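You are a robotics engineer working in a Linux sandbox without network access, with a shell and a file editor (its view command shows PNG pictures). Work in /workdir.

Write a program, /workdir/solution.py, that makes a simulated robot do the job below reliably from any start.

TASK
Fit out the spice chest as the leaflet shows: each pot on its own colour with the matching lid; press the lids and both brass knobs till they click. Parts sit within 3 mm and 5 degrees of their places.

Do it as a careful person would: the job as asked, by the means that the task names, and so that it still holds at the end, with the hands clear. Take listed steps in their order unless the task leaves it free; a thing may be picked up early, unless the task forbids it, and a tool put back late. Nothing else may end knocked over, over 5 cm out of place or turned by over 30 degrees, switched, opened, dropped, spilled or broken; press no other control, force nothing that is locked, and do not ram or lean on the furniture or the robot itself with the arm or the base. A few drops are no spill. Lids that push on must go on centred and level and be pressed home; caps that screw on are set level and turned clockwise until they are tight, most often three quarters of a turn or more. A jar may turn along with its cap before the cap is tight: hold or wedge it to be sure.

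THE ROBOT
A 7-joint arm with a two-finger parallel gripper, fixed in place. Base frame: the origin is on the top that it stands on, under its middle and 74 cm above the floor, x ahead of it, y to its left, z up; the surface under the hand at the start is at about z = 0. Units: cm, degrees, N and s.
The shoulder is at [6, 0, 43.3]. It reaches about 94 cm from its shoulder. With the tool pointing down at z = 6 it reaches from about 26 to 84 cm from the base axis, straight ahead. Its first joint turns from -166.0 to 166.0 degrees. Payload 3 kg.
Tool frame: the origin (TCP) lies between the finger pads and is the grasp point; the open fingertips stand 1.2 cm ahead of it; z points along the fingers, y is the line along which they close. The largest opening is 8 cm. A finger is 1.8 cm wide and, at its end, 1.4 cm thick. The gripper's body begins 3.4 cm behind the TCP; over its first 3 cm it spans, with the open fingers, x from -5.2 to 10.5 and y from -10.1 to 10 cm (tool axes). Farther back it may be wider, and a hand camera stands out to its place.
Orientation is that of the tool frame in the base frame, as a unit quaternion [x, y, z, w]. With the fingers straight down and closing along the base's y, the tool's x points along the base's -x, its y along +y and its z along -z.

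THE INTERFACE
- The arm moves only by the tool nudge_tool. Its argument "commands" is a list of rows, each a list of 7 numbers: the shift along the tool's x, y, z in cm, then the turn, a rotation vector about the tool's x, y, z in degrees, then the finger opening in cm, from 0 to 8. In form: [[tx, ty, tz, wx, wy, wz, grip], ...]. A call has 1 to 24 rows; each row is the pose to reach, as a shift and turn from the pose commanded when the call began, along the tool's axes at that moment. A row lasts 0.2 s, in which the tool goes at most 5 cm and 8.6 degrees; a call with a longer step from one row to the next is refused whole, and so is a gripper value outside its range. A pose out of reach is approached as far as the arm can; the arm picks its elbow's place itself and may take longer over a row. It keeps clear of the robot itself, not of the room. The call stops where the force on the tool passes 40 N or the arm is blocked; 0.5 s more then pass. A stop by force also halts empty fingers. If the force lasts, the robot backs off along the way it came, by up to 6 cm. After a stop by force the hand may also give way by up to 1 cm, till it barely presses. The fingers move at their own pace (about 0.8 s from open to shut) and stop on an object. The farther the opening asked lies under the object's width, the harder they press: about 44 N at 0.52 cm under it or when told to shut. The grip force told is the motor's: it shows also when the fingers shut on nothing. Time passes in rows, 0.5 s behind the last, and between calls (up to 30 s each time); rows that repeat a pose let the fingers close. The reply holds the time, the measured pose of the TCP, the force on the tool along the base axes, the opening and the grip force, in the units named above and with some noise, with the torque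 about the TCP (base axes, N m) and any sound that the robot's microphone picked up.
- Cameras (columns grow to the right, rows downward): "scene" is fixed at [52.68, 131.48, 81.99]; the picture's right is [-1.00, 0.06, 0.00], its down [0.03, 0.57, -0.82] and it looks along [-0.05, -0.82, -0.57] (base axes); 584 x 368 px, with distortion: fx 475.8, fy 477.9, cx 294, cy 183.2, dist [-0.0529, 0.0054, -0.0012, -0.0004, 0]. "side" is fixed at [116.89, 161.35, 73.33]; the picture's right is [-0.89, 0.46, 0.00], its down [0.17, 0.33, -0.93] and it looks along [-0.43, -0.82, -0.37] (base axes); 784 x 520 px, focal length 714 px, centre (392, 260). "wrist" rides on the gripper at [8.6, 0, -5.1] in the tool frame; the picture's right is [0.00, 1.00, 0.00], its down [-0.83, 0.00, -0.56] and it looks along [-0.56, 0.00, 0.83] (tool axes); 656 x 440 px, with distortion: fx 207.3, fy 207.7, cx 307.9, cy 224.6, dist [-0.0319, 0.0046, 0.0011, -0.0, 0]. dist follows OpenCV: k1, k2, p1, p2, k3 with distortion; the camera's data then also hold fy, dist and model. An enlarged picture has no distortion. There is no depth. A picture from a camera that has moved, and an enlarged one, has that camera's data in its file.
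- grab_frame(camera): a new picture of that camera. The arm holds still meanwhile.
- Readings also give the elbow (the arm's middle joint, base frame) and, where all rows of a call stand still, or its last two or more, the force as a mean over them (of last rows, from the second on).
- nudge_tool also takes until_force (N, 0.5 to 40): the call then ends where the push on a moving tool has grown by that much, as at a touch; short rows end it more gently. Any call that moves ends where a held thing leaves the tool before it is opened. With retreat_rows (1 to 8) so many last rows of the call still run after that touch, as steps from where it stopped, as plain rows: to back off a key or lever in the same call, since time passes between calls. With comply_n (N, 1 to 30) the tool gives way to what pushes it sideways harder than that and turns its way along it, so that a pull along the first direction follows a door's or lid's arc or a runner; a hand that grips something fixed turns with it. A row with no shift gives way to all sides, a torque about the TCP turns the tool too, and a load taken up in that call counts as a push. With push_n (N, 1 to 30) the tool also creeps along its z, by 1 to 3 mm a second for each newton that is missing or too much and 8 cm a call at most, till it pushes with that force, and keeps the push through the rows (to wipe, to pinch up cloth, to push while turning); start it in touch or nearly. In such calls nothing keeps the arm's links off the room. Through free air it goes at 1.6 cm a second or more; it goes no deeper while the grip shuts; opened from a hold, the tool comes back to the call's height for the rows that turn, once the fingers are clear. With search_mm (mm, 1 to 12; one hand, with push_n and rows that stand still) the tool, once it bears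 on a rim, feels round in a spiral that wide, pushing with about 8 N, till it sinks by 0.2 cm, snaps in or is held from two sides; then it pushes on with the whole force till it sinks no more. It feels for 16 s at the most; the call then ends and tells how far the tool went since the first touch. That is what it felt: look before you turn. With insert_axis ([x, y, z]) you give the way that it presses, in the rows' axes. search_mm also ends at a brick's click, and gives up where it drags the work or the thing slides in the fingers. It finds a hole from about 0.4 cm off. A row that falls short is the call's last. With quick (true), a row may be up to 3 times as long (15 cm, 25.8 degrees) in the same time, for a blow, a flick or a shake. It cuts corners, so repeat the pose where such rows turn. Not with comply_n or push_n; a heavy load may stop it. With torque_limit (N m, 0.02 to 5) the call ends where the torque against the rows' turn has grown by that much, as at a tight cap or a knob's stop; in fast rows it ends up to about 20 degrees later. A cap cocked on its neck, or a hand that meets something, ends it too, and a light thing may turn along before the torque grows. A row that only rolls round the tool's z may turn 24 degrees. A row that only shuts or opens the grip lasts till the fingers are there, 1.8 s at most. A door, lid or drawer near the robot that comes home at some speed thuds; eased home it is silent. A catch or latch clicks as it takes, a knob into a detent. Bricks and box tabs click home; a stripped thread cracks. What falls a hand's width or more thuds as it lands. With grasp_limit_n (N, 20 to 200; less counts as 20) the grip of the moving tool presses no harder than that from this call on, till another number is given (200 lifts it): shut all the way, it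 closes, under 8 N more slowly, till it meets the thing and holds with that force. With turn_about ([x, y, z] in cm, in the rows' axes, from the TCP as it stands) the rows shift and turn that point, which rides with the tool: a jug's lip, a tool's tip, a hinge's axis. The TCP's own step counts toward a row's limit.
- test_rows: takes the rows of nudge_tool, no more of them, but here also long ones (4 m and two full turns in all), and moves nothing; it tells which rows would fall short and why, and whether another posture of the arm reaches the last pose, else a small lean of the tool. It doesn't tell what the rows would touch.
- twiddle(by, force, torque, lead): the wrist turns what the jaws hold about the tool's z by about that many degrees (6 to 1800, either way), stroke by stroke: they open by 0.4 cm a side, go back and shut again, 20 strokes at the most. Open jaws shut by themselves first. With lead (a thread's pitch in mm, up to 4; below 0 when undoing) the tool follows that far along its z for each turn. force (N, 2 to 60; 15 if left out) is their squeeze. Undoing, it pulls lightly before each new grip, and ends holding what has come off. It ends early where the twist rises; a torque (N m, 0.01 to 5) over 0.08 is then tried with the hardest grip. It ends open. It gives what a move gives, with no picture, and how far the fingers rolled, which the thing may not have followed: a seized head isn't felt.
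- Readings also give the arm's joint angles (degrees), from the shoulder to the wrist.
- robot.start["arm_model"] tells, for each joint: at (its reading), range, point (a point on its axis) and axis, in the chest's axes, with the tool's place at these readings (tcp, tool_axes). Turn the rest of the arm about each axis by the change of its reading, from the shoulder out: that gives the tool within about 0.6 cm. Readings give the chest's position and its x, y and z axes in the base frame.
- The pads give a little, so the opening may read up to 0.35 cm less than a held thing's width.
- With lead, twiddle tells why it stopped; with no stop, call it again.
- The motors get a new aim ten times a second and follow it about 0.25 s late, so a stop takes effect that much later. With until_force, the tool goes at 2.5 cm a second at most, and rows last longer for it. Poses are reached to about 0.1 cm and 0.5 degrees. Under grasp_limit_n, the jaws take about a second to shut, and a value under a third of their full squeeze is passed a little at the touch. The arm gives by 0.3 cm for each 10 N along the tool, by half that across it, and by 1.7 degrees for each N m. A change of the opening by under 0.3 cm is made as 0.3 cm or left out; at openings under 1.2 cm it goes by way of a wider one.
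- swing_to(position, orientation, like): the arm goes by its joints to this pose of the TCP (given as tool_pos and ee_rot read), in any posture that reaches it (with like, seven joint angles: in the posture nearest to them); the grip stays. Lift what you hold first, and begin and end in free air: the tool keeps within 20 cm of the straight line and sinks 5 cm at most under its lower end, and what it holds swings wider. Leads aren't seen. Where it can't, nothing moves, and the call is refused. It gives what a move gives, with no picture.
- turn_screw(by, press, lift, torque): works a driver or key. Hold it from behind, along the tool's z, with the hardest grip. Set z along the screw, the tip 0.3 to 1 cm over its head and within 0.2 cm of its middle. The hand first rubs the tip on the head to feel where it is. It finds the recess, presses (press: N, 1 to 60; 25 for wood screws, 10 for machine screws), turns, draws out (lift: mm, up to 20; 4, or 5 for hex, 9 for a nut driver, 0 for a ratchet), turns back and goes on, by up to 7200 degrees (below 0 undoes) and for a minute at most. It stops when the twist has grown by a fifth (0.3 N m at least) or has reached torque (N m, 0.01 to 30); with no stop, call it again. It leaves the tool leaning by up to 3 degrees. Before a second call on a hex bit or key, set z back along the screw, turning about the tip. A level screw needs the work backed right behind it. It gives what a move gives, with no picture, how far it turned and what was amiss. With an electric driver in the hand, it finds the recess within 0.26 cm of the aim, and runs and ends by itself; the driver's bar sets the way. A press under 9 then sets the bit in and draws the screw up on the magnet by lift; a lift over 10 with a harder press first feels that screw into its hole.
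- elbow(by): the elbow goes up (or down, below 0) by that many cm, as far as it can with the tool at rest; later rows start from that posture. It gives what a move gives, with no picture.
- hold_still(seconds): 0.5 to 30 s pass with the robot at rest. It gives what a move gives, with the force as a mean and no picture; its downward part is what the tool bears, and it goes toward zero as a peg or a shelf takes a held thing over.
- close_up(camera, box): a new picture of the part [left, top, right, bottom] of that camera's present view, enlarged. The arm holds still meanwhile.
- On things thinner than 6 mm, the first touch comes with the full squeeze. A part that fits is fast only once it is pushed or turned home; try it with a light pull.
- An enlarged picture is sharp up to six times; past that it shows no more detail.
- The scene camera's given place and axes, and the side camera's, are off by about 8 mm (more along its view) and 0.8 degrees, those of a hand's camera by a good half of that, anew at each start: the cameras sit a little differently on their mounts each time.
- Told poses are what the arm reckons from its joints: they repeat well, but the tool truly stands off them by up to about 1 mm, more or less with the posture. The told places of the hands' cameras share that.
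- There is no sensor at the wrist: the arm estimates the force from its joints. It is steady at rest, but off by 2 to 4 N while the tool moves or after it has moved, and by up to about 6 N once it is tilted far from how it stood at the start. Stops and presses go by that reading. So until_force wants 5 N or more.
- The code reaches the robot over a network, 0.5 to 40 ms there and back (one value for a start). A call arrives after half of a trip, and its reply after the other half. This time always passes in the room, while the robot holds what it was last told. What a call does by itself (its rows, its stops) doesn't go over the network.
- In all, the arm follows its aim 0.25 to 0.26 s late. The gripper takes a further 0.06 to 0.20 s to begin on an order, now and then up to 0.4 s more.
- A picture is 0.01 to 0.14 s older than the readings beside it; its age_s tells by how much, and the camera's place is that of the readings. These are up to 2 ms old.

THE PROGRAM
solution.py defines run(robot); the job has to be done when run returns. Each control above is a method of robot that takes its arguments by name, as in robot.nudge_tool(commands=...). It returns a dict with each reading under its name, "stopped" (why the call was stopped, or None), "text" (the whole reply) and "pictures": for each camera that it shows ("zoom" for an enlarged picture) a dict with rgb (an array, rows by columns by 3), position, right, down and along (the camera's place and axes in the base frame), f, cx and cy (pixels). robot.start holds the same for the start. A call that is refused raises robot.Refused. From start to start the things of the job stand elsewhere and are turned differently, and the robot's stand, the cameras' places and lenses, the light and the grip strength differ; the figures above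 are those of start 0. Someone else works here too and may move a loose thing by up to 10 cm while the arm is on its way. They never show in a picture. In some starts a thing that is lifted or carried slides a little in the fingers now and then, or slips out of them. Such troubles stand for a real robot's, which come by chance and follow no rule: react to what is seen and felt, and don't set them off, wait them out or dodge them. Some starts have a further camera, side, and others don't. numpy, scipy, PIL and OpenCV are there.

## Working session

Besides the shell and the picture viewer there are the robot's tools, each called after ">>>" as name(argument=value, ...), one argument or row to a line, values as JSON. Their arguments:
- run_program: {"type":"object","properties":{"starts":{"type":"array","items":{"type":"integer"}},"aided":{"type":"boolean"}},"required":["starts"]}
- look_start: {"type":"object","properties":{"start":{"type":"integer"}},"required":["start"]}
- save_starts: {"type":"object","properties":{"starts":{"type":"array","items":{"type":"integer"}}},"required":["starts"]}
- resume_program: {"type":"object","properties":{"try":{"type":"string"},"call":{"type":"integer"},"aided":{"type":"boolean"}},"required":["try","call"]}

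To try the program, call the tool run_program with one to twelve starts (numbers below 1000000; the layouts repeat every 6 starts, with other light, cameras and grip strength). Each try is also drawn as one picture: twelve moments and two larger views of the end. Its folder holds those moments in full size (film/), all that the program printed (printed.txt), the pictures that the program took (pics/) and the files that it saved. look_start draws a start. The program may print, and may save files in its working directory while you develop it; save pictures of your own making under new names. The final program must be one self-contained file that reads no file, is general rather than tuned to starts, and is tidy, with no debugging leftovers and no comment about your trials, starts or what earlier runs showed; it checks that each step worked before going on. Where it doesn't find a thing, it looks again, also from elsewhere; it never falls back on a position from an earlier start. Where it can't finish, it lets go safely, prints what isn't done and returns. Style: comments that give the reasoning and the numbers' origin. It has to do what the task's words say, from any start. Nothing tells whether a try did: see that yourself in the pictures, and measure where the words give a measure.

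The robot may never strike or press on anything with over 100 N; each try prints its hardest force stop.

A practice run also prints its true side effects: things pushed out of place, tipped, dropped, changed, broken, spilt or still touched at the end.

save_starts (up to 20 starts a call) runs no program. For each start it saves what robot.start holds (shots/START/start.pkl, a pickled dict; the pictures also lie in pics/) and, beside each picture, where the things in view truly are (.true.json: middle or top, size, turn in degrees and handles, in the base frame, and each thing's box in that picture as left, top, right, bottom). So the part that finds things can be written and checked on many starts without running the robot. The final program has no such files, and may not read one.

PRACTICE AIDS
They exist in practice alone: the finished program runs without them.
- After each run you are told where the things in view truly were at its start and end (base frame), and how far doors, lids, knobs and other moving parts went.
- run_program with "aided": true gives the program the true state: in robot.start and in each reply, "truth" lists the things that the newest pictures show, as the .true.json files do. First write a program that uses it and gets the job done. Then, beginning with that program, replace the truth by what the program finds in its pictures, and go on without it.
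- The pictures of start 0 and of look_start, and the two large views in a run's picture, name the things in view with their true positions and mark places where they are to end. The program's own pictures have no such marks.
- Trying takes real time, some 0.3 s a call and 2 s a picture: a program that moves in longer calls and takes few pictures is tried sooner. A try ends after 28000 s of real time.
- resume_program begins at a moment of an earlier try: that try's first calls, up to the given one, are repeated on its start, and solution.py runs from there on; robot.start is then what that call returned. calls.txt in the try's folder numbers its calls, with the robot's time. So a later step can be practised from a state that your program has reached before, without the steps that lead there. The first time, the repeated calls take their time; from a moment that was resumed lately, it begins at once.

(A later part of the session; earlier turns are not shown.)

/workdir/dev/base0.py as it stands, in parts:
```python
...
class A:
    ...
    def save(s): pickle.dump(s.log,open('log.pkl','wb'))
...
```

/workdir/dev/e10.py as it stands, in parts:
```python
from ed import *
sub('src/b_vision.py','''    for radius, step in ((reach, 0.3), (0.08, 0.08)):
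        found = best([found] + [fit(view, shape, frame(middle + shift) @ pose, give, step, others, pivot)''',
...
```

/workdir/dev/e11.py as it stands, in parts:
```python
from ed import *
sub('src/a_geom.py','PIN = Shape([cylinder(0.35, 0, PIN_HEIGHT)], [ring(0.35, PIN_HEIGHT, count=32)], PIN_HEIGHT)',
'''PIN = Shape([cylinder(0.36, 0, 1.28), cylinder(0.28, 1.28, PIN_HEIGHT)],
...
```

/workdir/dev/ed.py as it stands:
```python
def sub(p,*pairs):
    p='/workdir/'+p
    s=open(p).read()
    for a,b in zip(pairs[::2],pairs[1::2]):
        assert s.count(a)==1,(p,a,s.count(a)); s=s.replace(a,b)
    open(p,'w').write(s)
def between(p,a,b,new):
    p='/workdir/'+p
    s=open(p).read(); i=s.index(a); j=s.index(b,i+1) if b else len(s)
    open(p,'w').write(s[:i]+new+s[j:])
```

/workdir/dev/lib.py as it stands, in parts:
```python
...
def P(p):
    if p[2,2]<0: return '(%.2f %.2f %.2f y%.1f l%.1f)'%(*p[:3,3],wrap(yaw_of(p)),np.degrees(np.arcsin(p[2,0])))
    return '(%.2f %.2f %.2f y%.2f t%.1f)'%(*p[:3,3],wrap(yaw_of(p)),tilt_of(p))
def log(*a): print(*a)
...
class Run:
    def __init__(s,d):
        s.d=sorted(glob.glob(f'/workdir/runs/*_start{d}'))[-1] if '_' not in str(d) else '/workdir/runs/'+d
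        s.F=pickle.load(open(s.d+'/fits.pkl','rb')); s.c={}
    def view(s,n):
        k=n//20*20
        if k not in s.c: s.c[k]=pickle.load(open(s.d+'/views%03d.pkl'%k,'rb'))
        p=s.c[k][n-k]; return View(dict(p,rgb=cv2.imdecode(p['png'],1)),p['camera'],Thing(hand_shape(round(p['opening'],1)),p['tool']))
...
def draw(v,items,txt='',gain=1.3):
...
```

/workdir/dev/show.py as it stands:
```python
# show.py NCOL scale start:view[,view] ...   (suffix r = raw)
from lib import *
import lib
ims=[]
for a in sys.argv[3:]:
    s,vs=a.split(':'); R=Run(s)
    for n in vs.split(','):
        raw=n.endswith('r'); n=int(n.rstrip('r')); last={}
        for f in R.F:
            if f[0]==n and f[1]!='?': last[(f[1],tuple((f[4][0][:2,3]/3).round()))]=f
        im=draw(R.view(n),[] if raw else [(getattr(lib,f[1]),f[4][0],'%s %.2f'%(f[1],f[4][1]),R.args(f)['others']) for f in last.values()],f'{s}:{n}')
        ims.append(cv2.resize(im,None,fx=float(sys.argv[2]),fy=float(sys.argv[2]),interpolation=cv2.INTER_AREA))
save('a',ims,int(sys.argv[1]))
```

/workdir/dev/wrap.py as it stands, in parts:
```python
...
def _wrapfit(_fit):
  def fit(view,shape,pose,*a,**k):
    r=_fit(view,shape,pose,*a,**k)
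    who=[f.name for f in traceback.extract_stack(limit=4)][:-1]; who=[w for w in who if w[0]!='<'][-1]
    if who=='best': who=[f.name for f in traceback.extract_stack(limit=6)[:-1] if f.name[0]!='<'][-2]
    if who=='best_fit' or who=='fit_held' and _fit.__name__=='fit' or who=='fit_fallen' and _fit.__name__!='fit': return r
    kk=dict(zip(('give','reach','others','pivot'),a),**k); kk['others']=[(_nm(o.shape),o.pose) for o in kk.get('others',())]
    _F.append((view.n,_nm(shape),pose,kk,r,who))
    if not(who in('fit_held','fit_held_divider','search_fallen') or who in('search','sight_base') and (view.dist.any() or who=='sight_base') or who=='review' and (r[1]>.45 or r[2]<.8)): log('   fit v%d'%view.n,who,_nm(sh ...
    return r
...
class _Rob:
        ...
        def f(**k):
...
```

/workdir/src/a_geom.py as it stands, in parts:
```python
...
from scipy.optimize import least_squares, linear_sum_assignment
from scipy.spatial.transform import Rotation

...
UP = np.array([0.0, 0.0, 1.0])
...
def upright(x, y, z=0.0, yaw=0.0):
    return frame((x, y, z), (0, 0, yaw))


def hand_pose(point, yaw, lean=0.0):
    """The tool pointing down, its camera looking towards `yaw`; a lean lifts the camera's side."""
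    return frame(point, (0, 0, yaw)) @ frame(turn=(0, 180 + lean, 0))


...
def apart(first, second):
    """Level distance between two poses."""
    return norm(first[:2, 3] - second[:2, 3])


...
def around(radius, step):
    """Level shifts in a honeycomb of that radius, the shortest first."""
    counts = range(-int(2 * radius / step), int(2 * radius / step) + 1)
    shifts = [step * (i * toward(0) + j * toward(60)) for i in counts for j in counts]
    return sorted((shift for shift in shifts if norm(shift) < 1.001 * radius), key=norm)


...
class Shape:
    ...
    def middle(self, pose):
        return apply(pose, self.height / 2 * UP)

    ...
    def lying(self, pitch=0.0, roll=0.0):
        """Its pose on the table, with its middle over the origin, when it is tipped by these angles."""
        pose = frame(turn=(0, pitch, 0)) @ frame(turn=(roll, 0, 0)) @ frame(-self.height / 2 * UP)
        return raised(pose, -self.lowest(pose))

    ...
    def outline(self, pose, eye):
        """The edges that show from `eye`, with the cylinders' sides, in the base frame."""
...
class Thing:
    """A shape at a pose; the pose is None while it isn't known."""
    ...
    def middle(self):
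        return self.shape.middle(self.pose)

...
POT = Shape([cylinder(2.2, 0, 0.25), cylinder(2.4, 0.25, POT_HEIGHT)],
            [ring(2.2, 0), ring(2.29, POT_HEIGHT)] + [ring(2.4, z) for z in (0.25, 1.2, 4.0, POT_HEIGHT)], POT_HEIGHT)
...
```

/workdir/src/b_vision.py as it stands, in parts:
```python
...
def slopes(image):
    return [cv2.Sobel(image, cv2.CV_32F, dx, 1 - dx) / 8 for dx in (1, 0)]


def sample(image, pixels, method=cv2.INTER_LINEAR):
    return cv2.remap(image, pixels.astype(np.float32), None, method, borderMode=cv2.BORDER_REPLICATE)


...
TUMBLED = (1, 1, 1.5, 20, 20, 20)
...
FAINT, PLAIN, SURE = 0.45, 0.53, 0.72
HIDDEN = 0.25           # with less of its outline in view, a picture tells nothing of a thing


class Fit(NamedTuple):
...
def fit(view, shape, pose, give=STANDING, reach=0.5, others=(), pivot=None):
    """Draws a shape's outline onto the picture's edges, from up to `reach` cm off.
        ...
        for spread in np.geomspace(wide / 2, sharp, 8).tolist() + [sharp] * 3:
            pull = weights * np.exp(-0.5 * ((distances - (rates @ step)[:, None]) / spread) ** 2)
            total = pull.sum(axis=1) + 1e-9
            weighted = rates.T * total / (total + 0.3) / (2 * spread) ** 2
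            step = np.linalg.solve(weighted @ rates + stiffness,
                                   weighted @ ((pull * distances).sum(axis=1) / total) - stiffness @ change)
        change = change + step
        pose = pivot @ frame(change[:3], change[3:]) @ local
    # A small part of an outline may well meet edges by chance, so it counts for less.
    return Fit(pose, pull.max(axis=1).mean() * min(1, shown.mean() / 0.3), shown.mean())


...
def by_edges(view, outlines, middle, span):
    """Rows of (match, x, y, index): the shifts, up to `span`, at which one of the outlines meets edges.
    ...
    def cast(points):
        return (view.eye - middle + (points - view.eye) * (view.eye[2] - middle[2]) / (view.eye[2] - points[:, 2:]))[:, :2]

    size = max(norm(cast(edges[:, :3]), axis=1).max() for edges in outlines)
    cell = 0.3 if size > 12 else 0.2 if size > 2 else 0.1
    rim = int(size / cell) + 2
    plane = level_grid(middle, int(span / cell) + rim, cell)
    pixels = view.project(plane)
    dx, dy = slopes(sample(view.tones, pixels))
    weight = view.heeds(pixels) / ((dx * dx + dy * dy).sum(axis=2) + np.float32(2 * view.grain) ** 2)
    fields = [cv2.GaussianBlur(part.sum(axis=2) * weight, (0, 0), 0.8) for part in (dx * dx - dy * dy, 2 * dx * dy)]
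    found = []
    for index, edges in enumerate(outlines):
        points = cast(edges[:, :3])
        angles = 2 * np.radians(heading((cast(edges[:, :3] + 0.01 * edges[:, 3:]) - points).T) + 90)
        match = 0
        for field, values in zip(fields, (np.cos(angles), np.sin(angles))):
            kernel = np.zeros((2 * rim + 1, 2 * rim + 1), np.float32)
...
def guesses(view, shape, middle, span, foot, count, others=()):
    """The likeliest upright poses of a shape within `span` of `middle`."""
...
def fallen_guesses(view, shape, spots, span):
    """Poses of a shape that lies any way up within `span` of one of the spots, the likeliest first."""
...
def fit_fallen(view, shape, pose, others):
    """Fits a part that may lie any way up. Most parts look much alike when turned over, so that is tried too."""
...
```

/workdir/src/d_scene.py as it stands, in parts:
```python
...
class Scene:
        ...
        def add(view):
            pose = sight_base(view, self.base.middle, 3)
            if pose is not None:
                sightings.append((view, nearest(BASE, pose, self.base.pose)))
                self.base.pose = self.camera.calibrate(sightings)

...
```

```bash
cd /workdir; sed -i 's/pose,kk,r,who))/pose,kk,tuple(r),who))/' dev/wrap.py; cat >> dev/wrap.py <<'EOF'
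_print=print; _seen=set()
def print(*a,**k):
    if k or a not in _seen: _print(*a,**k)
    if not k: _seen.add(a)
EOF
for s in 0 16 11 12; do ./lg $s | grep '^CAL\|^real'; done; ./lg 0 | grep 'FALLEN\|same' | head; echo; ./lg 12 | grep -A200 'PLAN second knob' | grep -v 'firm\|^HOLD' | head -42 | ./sh 130
```

```text
CAL [-0.14  0.07  0.15 -0.18 -0.03  0.17] (50.35 21.25 0.03 y42.12 t0.0)
real 1115 cpu 245 views 342
CAL [ 0.    0.13 -0.37  0.25  0.11  0.01] (48.59 20.28 -0.07 y44.93 t0.0)
real 2616 cpu 801 views 445
CAL [ 0.36 -0.52  0.22  0.12 -0.64 -0.01] (50.20 -18.71 -0.01 y172.12 t0.0)
real 1708 cpu 465 views 405
CAL [-0.16  0.28  0.64 -0.07 -0.11  0.47] (50.62 21.40 0.02 y42.29 t0.0)
real 1745 cpu 381 views 374
   same 0.94 turned 0.93
   same 0.97 turned 0.96
   same 0.96 turned 0.95
   same 0.63 turned 0.75
FALLEN (56.46 57.79 2.40 y102.48 t90.0) s0.75 v1.00
   same 0.78 turned 0.66
   same 0.80 turned 0.73
   same 0.39 turned 0.51
FALLEN (33.83 55.19 1.23 y45.0 l-90.0) s0.51 v1.00
   same 0.42 turned 0.36

PLAN second knob (19.41 7.95 -0.00 y-0.00 t0.0) 7.2 (59.88 29.83 4.60 y27.30 t0.0) (60.00 29.95 6.85 y42.3 l35.0) (19.58 8.00 2.25
 #642 nudge 1 (40.45 12.15 12.73 y42.7 l-9.8) F [-1.8 1.1 -1.1] op 3.16 0.1 
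 way 0
 #643 swing 0 (23.49 9.04 8.02 y14.8 l34.8) F [-0.1 2.7 0.7] op 3.16 0.2 [ 25 23 1 163 12 29 -1] 
 fit v309 locate KNOB (19.49 7.90 0.00 y-0.00 t0.0) s0.93 v1.00 d [ 0.07 -0.05 0. -0. 0. -0. ]
 #646 test every row is in reach
 #647 nudge 15 u12 (19.68 7.94 2.23 y14.9 l34.8) F [-1.5 3.5 1.4] op 3.16 0.0 
 fit v310 locate KNOB (19.47 7.90 0.08 y-0.00 t0.0) s0.90 v1.00 d [-0.02 0. 0.08 -0.02 0.03 -0. ]
 #649 nudge 1 (19.66 7.95 2.24 y14.8 l35.2) F [-0.8 3.8 0.8] op 1.68 30.3 
 #651 nudge 6 (23.61 8.95 8.43 y14.8 l35.2) F [-1.2 1.4 0.6] op 1.68 30.1 
 way 16
 #653 swing 0 (28.96 11.65 16.01 y14.8 l35.3) F [-2.6 1.4 0.7] op 1.68 30.0 [ 25 9 -1 157 7 49 3] 
 #654 swing 0 (63.12 32.56 16.02 y42.1 l35.1) F [-1.2 1.0 1.6] op 1.68 29.5 [ 32 67 0 50 -6 98 -10] 
 #655 swing 0 (63.15 32.57 13.88 y42.1 l35.1) F [0.1 2.6 0.8] op 1.68 29.5 [ 31 70 0 49 -6 96 -10] 
 fit v314 locate BASE (50.56 21.47 0.01 y42.02 t0.0) s0.20 v0.09 d [-0.02 0.09 0. -0. -0. -0.28]
 fit v315 locate PIN (59.85 29.79 4.60 y42.30 t0.0) s0.80 v1.00 d [-0.05 -0.01 0. 0. 0. -0. ]
 #659 nudge 2 (60.06 29.90 13.80 y41.9 l35.1) F [-0.7 1.7 3.1] op 1.68 29.8 
 #660 nudge 4 (60.04 29.89 8.88 y41.9 l35.1) F [-0.2 2.9 2.3] op 1.68 30.0 
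 #661 nudge 7 (60.02 29.90 8.42 y42.1 l35.2) F [0.1 1.9 3.0] op 1.68 30.6 
MISS 0.041 [-0.04 -0.02 -1.71 -0.16 -0.02 0.04]
 #663 nudge 11 u9 (60.03 29.91 7.72 y41.9 l35.1) F [0.1 1.7 0.8] op 1.68 29.9 
LEDGE 1.0 0.01
 #665 nudge 3 u9 (60.03 29.91 7.19 y42.1 l35.2) F [-0.8 0.7 2.7] op 1.68 29.6 
 #666 nudge 10 u9 (60.05 29.91 7.18 y41.9 l35.1) F [-1.1 0.4 4.0] op 1.68 29.8 row 6: touchpos 
LEDGE -0.2 0.68
 #668 nudge 4 (59.96 29.90 8.76 y42.1 l35.1) F [-2.1 2.5 -0.3] op 1.68 29.7 
 #669 nudge 1 (59.97 29.90 8.84 y42.1 l35.1) F [-1.8 2.2 -0.8] op 1.68 30.1 
 #670 nudge 7 (59.99 29.97 8.37 y42.1 l35.1) F [-1.1 0.4 1.8] op 1.68 30.6 
MISS 0.051 [ 0.04 -0.02 -1.65 -0.13 0.1 -0.14]
 #672 nudge 1 (60.09 29.94 8.88 y41.9 l35.5) F [-1.5 1.8 0.1] op 1.68 29.7 
 #673 nudge 6 (60.06 29.91 8.38 y42.0 l35.7) F [-2.0 1.3 2.9] op 1.68 29.8 
MISS 0.065 [ 0.06 0.05 -1.67 0.31 -0.43 -0.06]
 #675 nudge 1 (60.11 30.00 8.90 y41.9 l35.1) F [-0.1 2.0 1.6] op 1.68 30.3 
 #676 nudge 6 (60.09 29.98 8.45 y42.0 l35.2) F [-0.6 1.9 2.2] op 1.68 29.8 
MISS 0.031 [-0.02 -0.03 -1.73 -0.12 -0.02 -0.03]
 #678 nudge 11 u9 (60.05 29.95 7.67 y42.0 l35.3) F [-2.0 -0.7 3.0] op 1.68 29.6 
LEDGE 1.0 -0.03
 #680 nudge 3 u9 (60.05 29.96 7.24 y42.0 l35.2) F [-4.0 -0.4 3.0] op 1.68 30.1 
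 #681 nudge 11 u9 (60.06 29.95 7.20 y41.9 l35.1) F [-2.0 1.4 4.0] op 1.68 30.2 row 7: touchpos 
LEDGE -0.2 0.69
 #683 nudge 4 (60.03 30.00 8.75 y42.1 l35.1) F [-0.7 3.3 1.0] op 1.68 30.3 
 #684 nudge 1 (59.91 29.97 8.84 y42.1 l34.9) F [0.1 1.7 -0.2] op 1.68 30.1 
```

```bash
cd /workdir; for s in 2 5 7 13; do grep -A150 'PLAN .* knob' runs/017_start$s/log.txt | grep '^LEFT' | tr '\n' ' '; done; echo; grep -n -A8 'log(.LEFT' src_v17/e_job.py | head -12; ./lg 0 | grep -A400 'FALLEN (56.46' | grep -v 'firm\|^HOLD\|same' | head -34 | ./sh 170; ./lg 0 | grep FALLEN | ./sh | head -20
```

```text
LEFT 0.06 LEFT 0.41 LEFT 0.36 LEFT 0.38 LEFT 0.06 LEFT 0.45 LEFT 0.00 LEFT 0.44 LEFT 0.44 LEFT 0.47 LEFT 0.44 LEFT 0.48 LEFT 0.38 
231:                log('LEFT %.2f' % self.height_over(seat))
232-                if self.height_over(seat) < 0.45:
233-                    return
234-            ahead = [ledge for ledge in ledges if ledge < self.height_over(seat) + 0.3] or ledges[-1:]
235-            self.arm.move(raised(self.arm.aim, max(ahead, default=0) + 0.7 - self.height_over(seat)), pace=0.5)
236-        raise Trouble("it won't go in")
237-
238-    def press(self):
239-        """Pushes straight down, harder each time, till it clicks. A push fit takes up to 25 N."""
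FALLEN (56.46 57.79 2.40 y102.48 t90.0) s0.75 v1.00
PLAN white pot (56.46 57.79 2.40 y102.48 t90.0) 0.8 (57.34 51.67 2.40 y90.00 t90.0) (57.34 53.47 2.70 y90.0 l-0.0) (56.07 59.55 2.70 y102.5 l-0.0)
 #485 nudge 1 (56.29 52.95 30.97 y46.6 l12.0) F [1.8 -0.3 1.2] op 6.09 0.0 
 way 0
 #486 swing 0 (56.14 59.55 9.72 y102.7 l-0.2) F [0.4 -0.1 0.2] op 6.09 0.0 [ 49 72 2 52 -2 56 -52] 
 fit v251 fit_fallen POT (56.50 57.70 2.51 y102.48 t89.5) s0.78 v1.00 d [-0. -0. -0. -0. 0. 0.03]
 fit v251 fit_fallen POT (55.41 62.62 2.67 y102.41 t89.8) s0.66 v1.00 d [-0. 0. -0. 0. -0.01 0.14]
 #489 test every row is in reach
 #490 nudge 15 u12 (56.09 59.57 2.74 y102.6 l-0.2) F [0.0 0.9 0.1] op 6.09 0.0 
 fit v252 fit_fallen POT (56.56 57.69 2.47 y102.55 t89.5) s0.80 v0.97 d [ 0. -0. -0. -0.01 -0.03 -0.17]
 fit v252 fit_fallen POT (55.44 62.75 2.52 y102.5 l89.6) s0.73 v0.98 d [ 0. -0. 0.01 0.01 0.02 -0.07]
 #492 nudge 1 (56.10 59.55 2.72 y102.6 l-0.2) F [0.4 0.7 0.3] op 4.67 43.6 
 #493 nudge 6 (56.13 59.55 6.86 y102.5 l-0.0) F [0.0 0.4 -0.4] op 0.0 34.1 row 4: the held thing left the tool; the com 
TROUBLE white pot it slipped out of the fingers (56.13 59.55 6.86 y102.5 l-0.0) 0.0
 #494 nudge 7 (56.12 59.48 13.86 y102.5 l-0.0) F [0.7 0.0 -0.3] op 0.0 33.7 
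 #495 nudge 6 (56.06 59.52 31.04 y102.5 l-0.0) F [-0.1 1.8 0.0] op 0.0 33.9 
 #496 swing 0 (50.38 21.25 31.03 y25.4 l24.0) F [1.2 0.7 -0.6] op 0.0 34.4 [ 27 13 -1 118 0 73 0] 
 fit v253 inspect BASE (50.34 21.25 -0.01 y42.27 t0.0) s0.57 v0.95 d [-0.03 0.01 0. 0. -0. 0.02]
 fit v253 inspect BASE (50.34 21.24 -0.01 y42.27 t0.0) s0.57 v0.95 d [-0.03 0.01 0. 0. -0. -0.23]
 fit v253 inspect BASE (45.66 16.88 -0.01 y43.46 t0.0) s0.28 v1.00 d [ 0.15 0.03 0. 0. -0. 0.96]
 fit v253 inspect BASE (55.19 25.66 -0.01 y42.35 t0.0) s0.40 v0.80 d [-0.27 0.1 0. 0. 0. 2.35]
 fit v254 locate BASE (50.34 21.26 -0.01 y42.24 t0.0) s0.76 v0.61 d [ 0.01 0.01 0. 0. -0. -0.03]
 fit v255 locate POT (47.72 14.49 1.99 y42.25 t0.0) s0.77 v1.00 d [-0.01 0. 0. 0. -0. 0. ]
 fit v256 locate POT (52.50 18.87 1.99 y42.25 t0.0) s0.76 v1.00 d [-0.01 0. 0. 0. 0. -0. ]
 fit v257 locate POT (57.35 23.31 1.99 y42.26 t0.0) s0.80 v0.96 d [-0.02 0. 0. 0. 0. 0.01]
 fit v258 locate POT (43.17 19.29 1.99 y42.24 t0.0) s0.80 v1.00 d [-0.01 -0. 0. -0. -0. -0. ]
 fit v259 locate POT (48.03 23.71 1.99 y42.24 t0.0) s0.78 v1.00 d [-0.01 0.01 0. -0. 0. 0. ]
 #504 swing 0 (52.56 56.22 30.97 y50.3 l12.2) F [0.3 1.7 -0.5] op 0.0 34.1 [49 51 2 57 -2 84 1] 
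 fit v265 fit_fallen POT (37.27 58.82 0.60 y-135.56 t87.0) s0.39 v1.00 d [ 0.21 -0.07 -0.01 0.29 -0.01 -0.7 ]
 fit v265 fit_fallen POT (33.83 55.19 1.35 y-135.1 l86.8) s0.51 v1.00 d [-0. -0. 0. -0.01 -0.01 0.01]
FALLEN (33.83 55.19 1.23 y45.0 l-90.0) s0.51 v1.00
 fit v270 fit_fallen POT (58.29 80.28 3.36 y43.97 t43.0) s0.42 v1.00 d [-0.46 -0.21 0.05 -0.63 -1.1 1.12]
 fit v270 fit_fallen POT (62.09 85.10 4.70 y39.6 l43.7) s0.36 v1.00 d [-0.06 0.03 0. 0.02 0.03 -0. ]
FALLEN (58.29 80.28 3.36 y45.55 t43.0) s0.42 v1.00
FALLEN (56.46 57.79 2.40 y102.48 t90.0) s0.75 v1.00
FALLEN (33.83 55.19 1.23 y45.0 l-90.0) s0.51 v1.00
FALLEN (58.29 80.28 3.36 y45.55 t43.0) s0.42 v1.00
FALLEN (55.33 29.57 2.40 y38.1 l-90.0) s0.34 v0.58
FALLEN (32.22 70.96 3.44 y-135.77 t90.0) s0.38 v1.00
FALLEN (88.53 76.14 5.12 y-135.2 l-39.8) s0.79 v0.47
```

```bash
cd /workdir/dev; sed -i "s/s.F=pickle.load(open(s.d+'\/fits.pkl','rb')); s.c={}/s.c={}; s.F=[] if '\/019_' in s.d else pickle.load(open(s.d+'\/fits.pkl','rb'))/" lib.py; ../lg 0 | grep -B3 'FALLEN (88' | head -2 | cut -c1-40; python3 show.py 3 0.75 0:260r,261r,265r,249r,250r,$(../lg 0 | grep -B3 'FALLEN (88' | head -1 | grep -o 'v[0-9][0-9][0-9]' | tr -d v)r
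```

```text
   fit v277 fit_fallen POT (86.32 73.42 
   fit v277 fit_fallen POT (88.53 76.14 
```

View /workdir/pics/a.png

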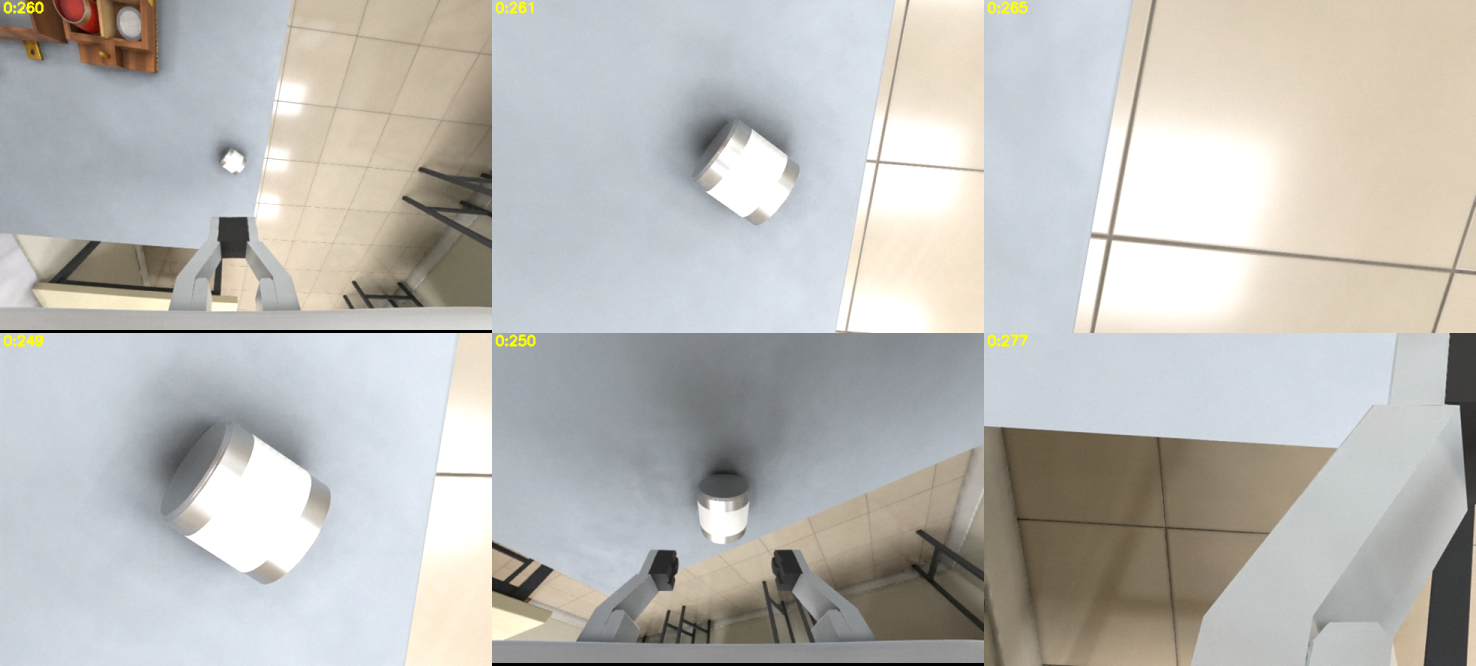

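```bash
cd /workdir/dev; cat > g1.py <<'EOF'
from lib import *
R=Run(0); v=R.view(261); m=np.array([56,60.2,0]); t=time.time()
G=fallen_guesses(v,POT,[m+s for s in around(6,5.7)],3.3); print(time.time()-t,len(G),v.grain)
for g in G[:12]:
    r=fit(v,POT,g,TUMBLED,.6); r2=fit(v,POT,g,TUMBLED,.3,pivot=upright(*POT.middle(g))); print(P(g),POT.middle(g),'%.2f %.2f'%r[1:],P(r.pose),'%.2f'%r2.score)
EOF
python3 g1.py; python3 show.py 3 0.6 0:262r,263r,276r
```

```text
0.7218661308288574 280 0.010444639
(55.35 58.46 0.00 y0.00 t0.0) [55.35 58.46  2.5 ] 0.28 1.00 (55.41 58.69 0.40 y0.15 t5.0) 0.28
(55.35 58.46 5.00 y0.0 l-0.0) [55.35 58.46  2.5 ] 0.28 1.00 (55.18 58.36 5.60 y0.0 l-2.4) 0.28
(55.20 58.20 0.00 y0.00 t0.0) [55.2 58.2  2.5] 0.29 1.00 (55.08 58.31 -0.35 y0.03 t2.5) 0.28
(54.80 60.20 0.00 y0.00 t0.0) [54.8 60.2  2.5] 0.28 1.00 (54.66 59.87 1.42 y-0.00 t0.7) 0.29
(55.20 58.20 5.00 y0.0 l-0.0) [55.2 58.2  2.5] 0.29 1.00 (55.01 57.94 6.12 y-0.0 l1.3) 0.28
(55.00 60.20 5.00 y0.0 l-0.0) [55.  60.2  2.5] 0.28 1.00 (54.66 59.76 6.70 y-0.0 l-0.1) 0.27
(56.93 57.44 1.56 y129.85 t45.0) [55.8  58.8   3.32] 0.25 1.00 (56.72 57.45 1.80 y128.77 t43.4) 0.26
(57.30 58.33 1.56 y164.48 t45.0) [55.6  58.8   3.32] 0.24 1.00 (56.98 58.23 1.99 y163.84 t42.2) 0.26
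(56.92 57.83 1.56 y138.51 t45.0) [55.6  59.    3.32] 0.25 1.00 (56.68 57.49 2.17 y135.97 t45.1) 0.26
(57.16 58.59 1.56 y173.13 t45.0) [55.4  58.8   3.32] 0.26 1.00 (57.02 58.70 1.27 y172.82 t41.8) 0.26
(57.17 57.29 1.56 y138.51 t45.0) [55.85 58.46  3.32] 0.29 1.00 (56.57 57.52 2.75 y140.47 t34.4) 0.24
(57.01 57.88 1.56 y155.82 t45.0) [55.4  58.6   3.32] 0.26 1.00 (56.81 58.11 1.65 y157.64 t40.4) 0.26
```

```bash
cd /workdir/dev; cat > g1.py <<'EOF'
from lib import *
R=Run(0); v=R.view(261); m=np.array([56,60.2,0])
p=upright(55.9,60.2,0,102.5)@POT.lying(90); r=fit_fallen(v,POT,p,()); print(P(r.pose),POT.middle(r.pose),r.score)
for q in (r.pose,p,upright(55.35,58.46)):
    print(np.array(by_edges(v,[POT.outline(q,v.eye)],m+2.5*UP,3.3)[:2]))
save('a',[draw(v,[(POT,r.pose,'',())],gain=1),draw(v,[(POT,upright(55.35,58.46),'',())],gain=1)],2)
EOF
python3 g1.py
```

```text
   same 0.74 turned 0.61
(56.05 57.92 2.61 y102.57 t89.4) [55.51 60.36  2.64] 0.7413127214239271
[[ 0.37  0.    0.    0.  ]
 [ 0.23  0.4  -1.2   0.  ]]
[[ 0.36 -0.4   0.2   0.  ]
 [ 0.23  0.   -1.    0.  ]]
[[ 0.48 -0.4   1.8   0.  ]
 [ 0.47  0.   -0.2   0.  ]]
```

View /workdir/pics/a.png

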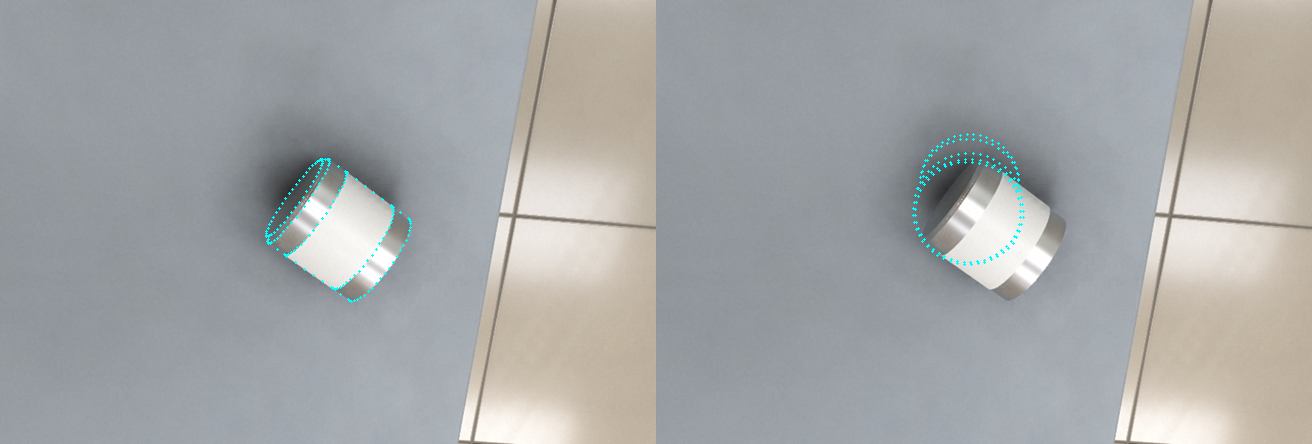

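```bash
cd /workdir/dev; ../lg 0 | grep -B3 'FALLEN (88' | ../sh; cat > g1.py <<'EOF'
from lib import *
R=Run(0); v=R.view(277)
p=hand_pose((88.53,76.14,5.12),-135.2,-39.8); r=fit(v,POT,p,TUMBLED,.2); print(P(r.pose),r[1:],v.grain)
w=R.view(265); q=hand_pose((33.83,55.19,1.35),-135.1,86.8)
save('a',[draw(v,[(POT,p,'',())],gain=1),draw(w,[(POT,q,'',())],gain=1)],2)
EOF
python3 g1.py
```

```text
 fit v277 fit_fallen POT (86.32 73.42 1.51 y44.07 t39.8) s0.45 v0.63 d [ 0.03 0.02 -0. 0. 0.02 -0.01]
 fit v277 fit_fallen POT (88.53 76.14 5.12 y43.3 l39.8) s0.79 v0.47 d [-0.09 -0.02 -0. 0.01 0.01 0.29]
 same 0.45 turned 0.79
FALLEN (88.53 76.14 5.12 y-135.2 l-39.8) s0.79 v0.47
(88.59 76.17 5.06 y-135.2 l-39.8) (np.float64(0.7916890257858711), np.float64(0.46296296296296297)) 0.011715423
```

View /workdir/pics/a.png

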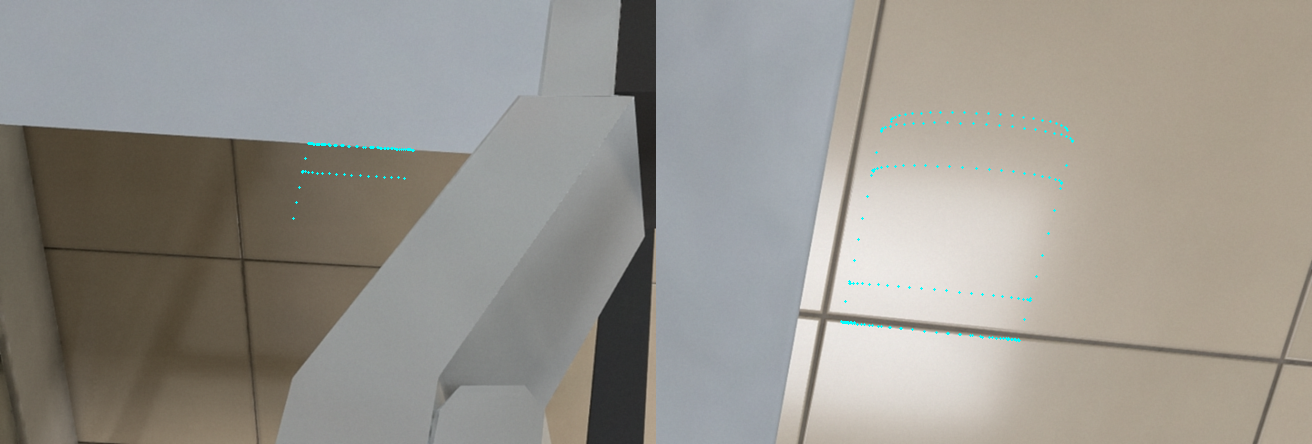

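```bash
cd /workdir/dev; cat > e12.py <<'EOF'
from ed import *
sub('src/a_geom.py','from scipy.spatial.transform','from scipy.spatial.distance import cdist\nfrom scipy.spatial.transform')
sub('src/b_vision.py','''    # A small part of an outline may well meet edges by chance, so it counts for less.
    return Fit(pose, pull.max(axis=1).mean() * min(1, shown.mean() / 0.3), shown.mean())''',
'''    # Points that fall together in the picture count as one, and a small part of an outline may meet edges by chance.
    crowd = np.maximum(1 - cdist(pixels, pixels) / (0.3 * scale), 0).sum(axis=1)
    return Fit(pose, np.average(pull.max(axis=1), weights=1 / crowd) * min(1, shown.mean() / 0.3), shown.mean())''',
'''    dx, dy = slopes(sample(view.tones, pixels))
''','''    tones = sample(view.tones, pixels)
    dx, dy = slopes(tones - cv2.GaussianBlur(tones, (0, 0), SOFT))         # without the soft shadows
''','HIDDEN = 0.25','SOFT=2\nHIDDEN = 0.25')
EOF
python3 e12.py; cat > g1.py <<'EOF'
from lib import *
import lib
R=Run(0); v=R.view(277)
p=hand_pose((88.53,76.14,5.12),-135.2,-39.8); print(fit_fallen(v,POT,p,())[1:])
w=R.view(265); q=hand_pose((33.83,55.19,1.35),-135.1,86.8); print(fit_fallen(w,POT,q,())[1:])
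p=upright(55.9,60.2,0,102.5)@POT.lying(90)
for n in (249,251,252,261): fit_fallen(R.view(n),POT,p,())
v=R.view(261); m=np.array([56,60.2,0])
for lib.SOFT in (1.5,2,3,4):
    print(lib.SOFT,['%.2f'%by_edges(v,[POT.outline(q,v.eye)],m+2.5*UP,3.3)[0][0] for q in (p,upright(55.35,58.46))])
EOF
python3 g1.py; cat > g2.py <<'EOF'
# standard search: rank of the true things among the guesses, for several high-pass widths
from lib import *
import lib,re,collections
for lib.SOFT in map(float,sys.argv[1:]):
  S=collections.defaultdict(list)
  for s in '0 2 5 7 10 11 12 13 16 17'.split():
    R=Run('017_start'+s); T=[]
    for l in open(R.d+'/log.txt'):
        m=re.match(r'THING (.*) \((\S+) (\S+) (\S+) y(\S+)',l)
        if m and m[1] and m[1]!='pin':
            n=m[1]; k='LONG' if 'long' in n else 'SHORT' if 'short' in n else n.split()[-1].upper(); T.append(Thing(getattr(lib,k),upright(*map(float,m.groups()[1:])),k))
    for n in sorted({f[0] for f in R.F if f[5]=='search' and f[0]<45}):
        v=R.view(n)
        if not v.dist.any(): continue
        for k in ('COVER','LONG','SHORT','LID','POT'):
            tt=[t for t in T if t.name==k and apart(t.pose,v.camera)<30 and fit(v,t.shape,t.pose,others=[o for o in T if o is not t]).shown>.8]
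            if tt:
                G=guesses(v,tt[0].shape,v.eye,34,tt[0].pose[2,3],20,[o for o in T if o.name in('BASE','LEAFLET','COVER')])
                S[k]+=[next((i for i,g in enumerate(G) if apart(g,t.pose)<.7),99) for t in tt]
  print(lib.SOFT,{k:(len(v),sum(x==99 for x in v),max(x for x in v if x<99)) for k,v in S.items()})
EOF
python3 g2.py 2 & python3 g2.py 3 30; wait
```

```text
   same 0.53 turned 0.39
(np.float64(0.5256642723152127), np.float64(0.4444444444444444))
   same 0.35 turned 0.37
(np.float64(0.3542740154837986), np.float64(1.0))
   same 0.73 turned 0.65
   same 0.77 turned 0.70
   same 0.80 turned 0.75
   same 0.77 turned 0.67
1.5 ['0.37', '0.37']
2 ['0.39', '0.40']
3 ['0.39', '0.44']
4 ['0.38', '0.46']
2.0 {'COVER': (17, 0, 0), 'SHORT': (64, 0, 16), 'LID': (168, 0, 6), 'POT': (110, 0, 5), 'LONG': (20, 0, 8)}
3.0 {'COVER': (17, 0, 0), 'SHORT': (64, 0, 18), 'LID': (168, 0, 6), 'POT': (110, 0, 5), 'LONG': (20, 0, 9)}
30.0 {'COVER': (17, 0, 0), 'SHORT': (64, 3, 17), 'LID': (168, 0, 7), 'POT': (110, 0, 5), 'LONG': (20, 0, 10)}
```

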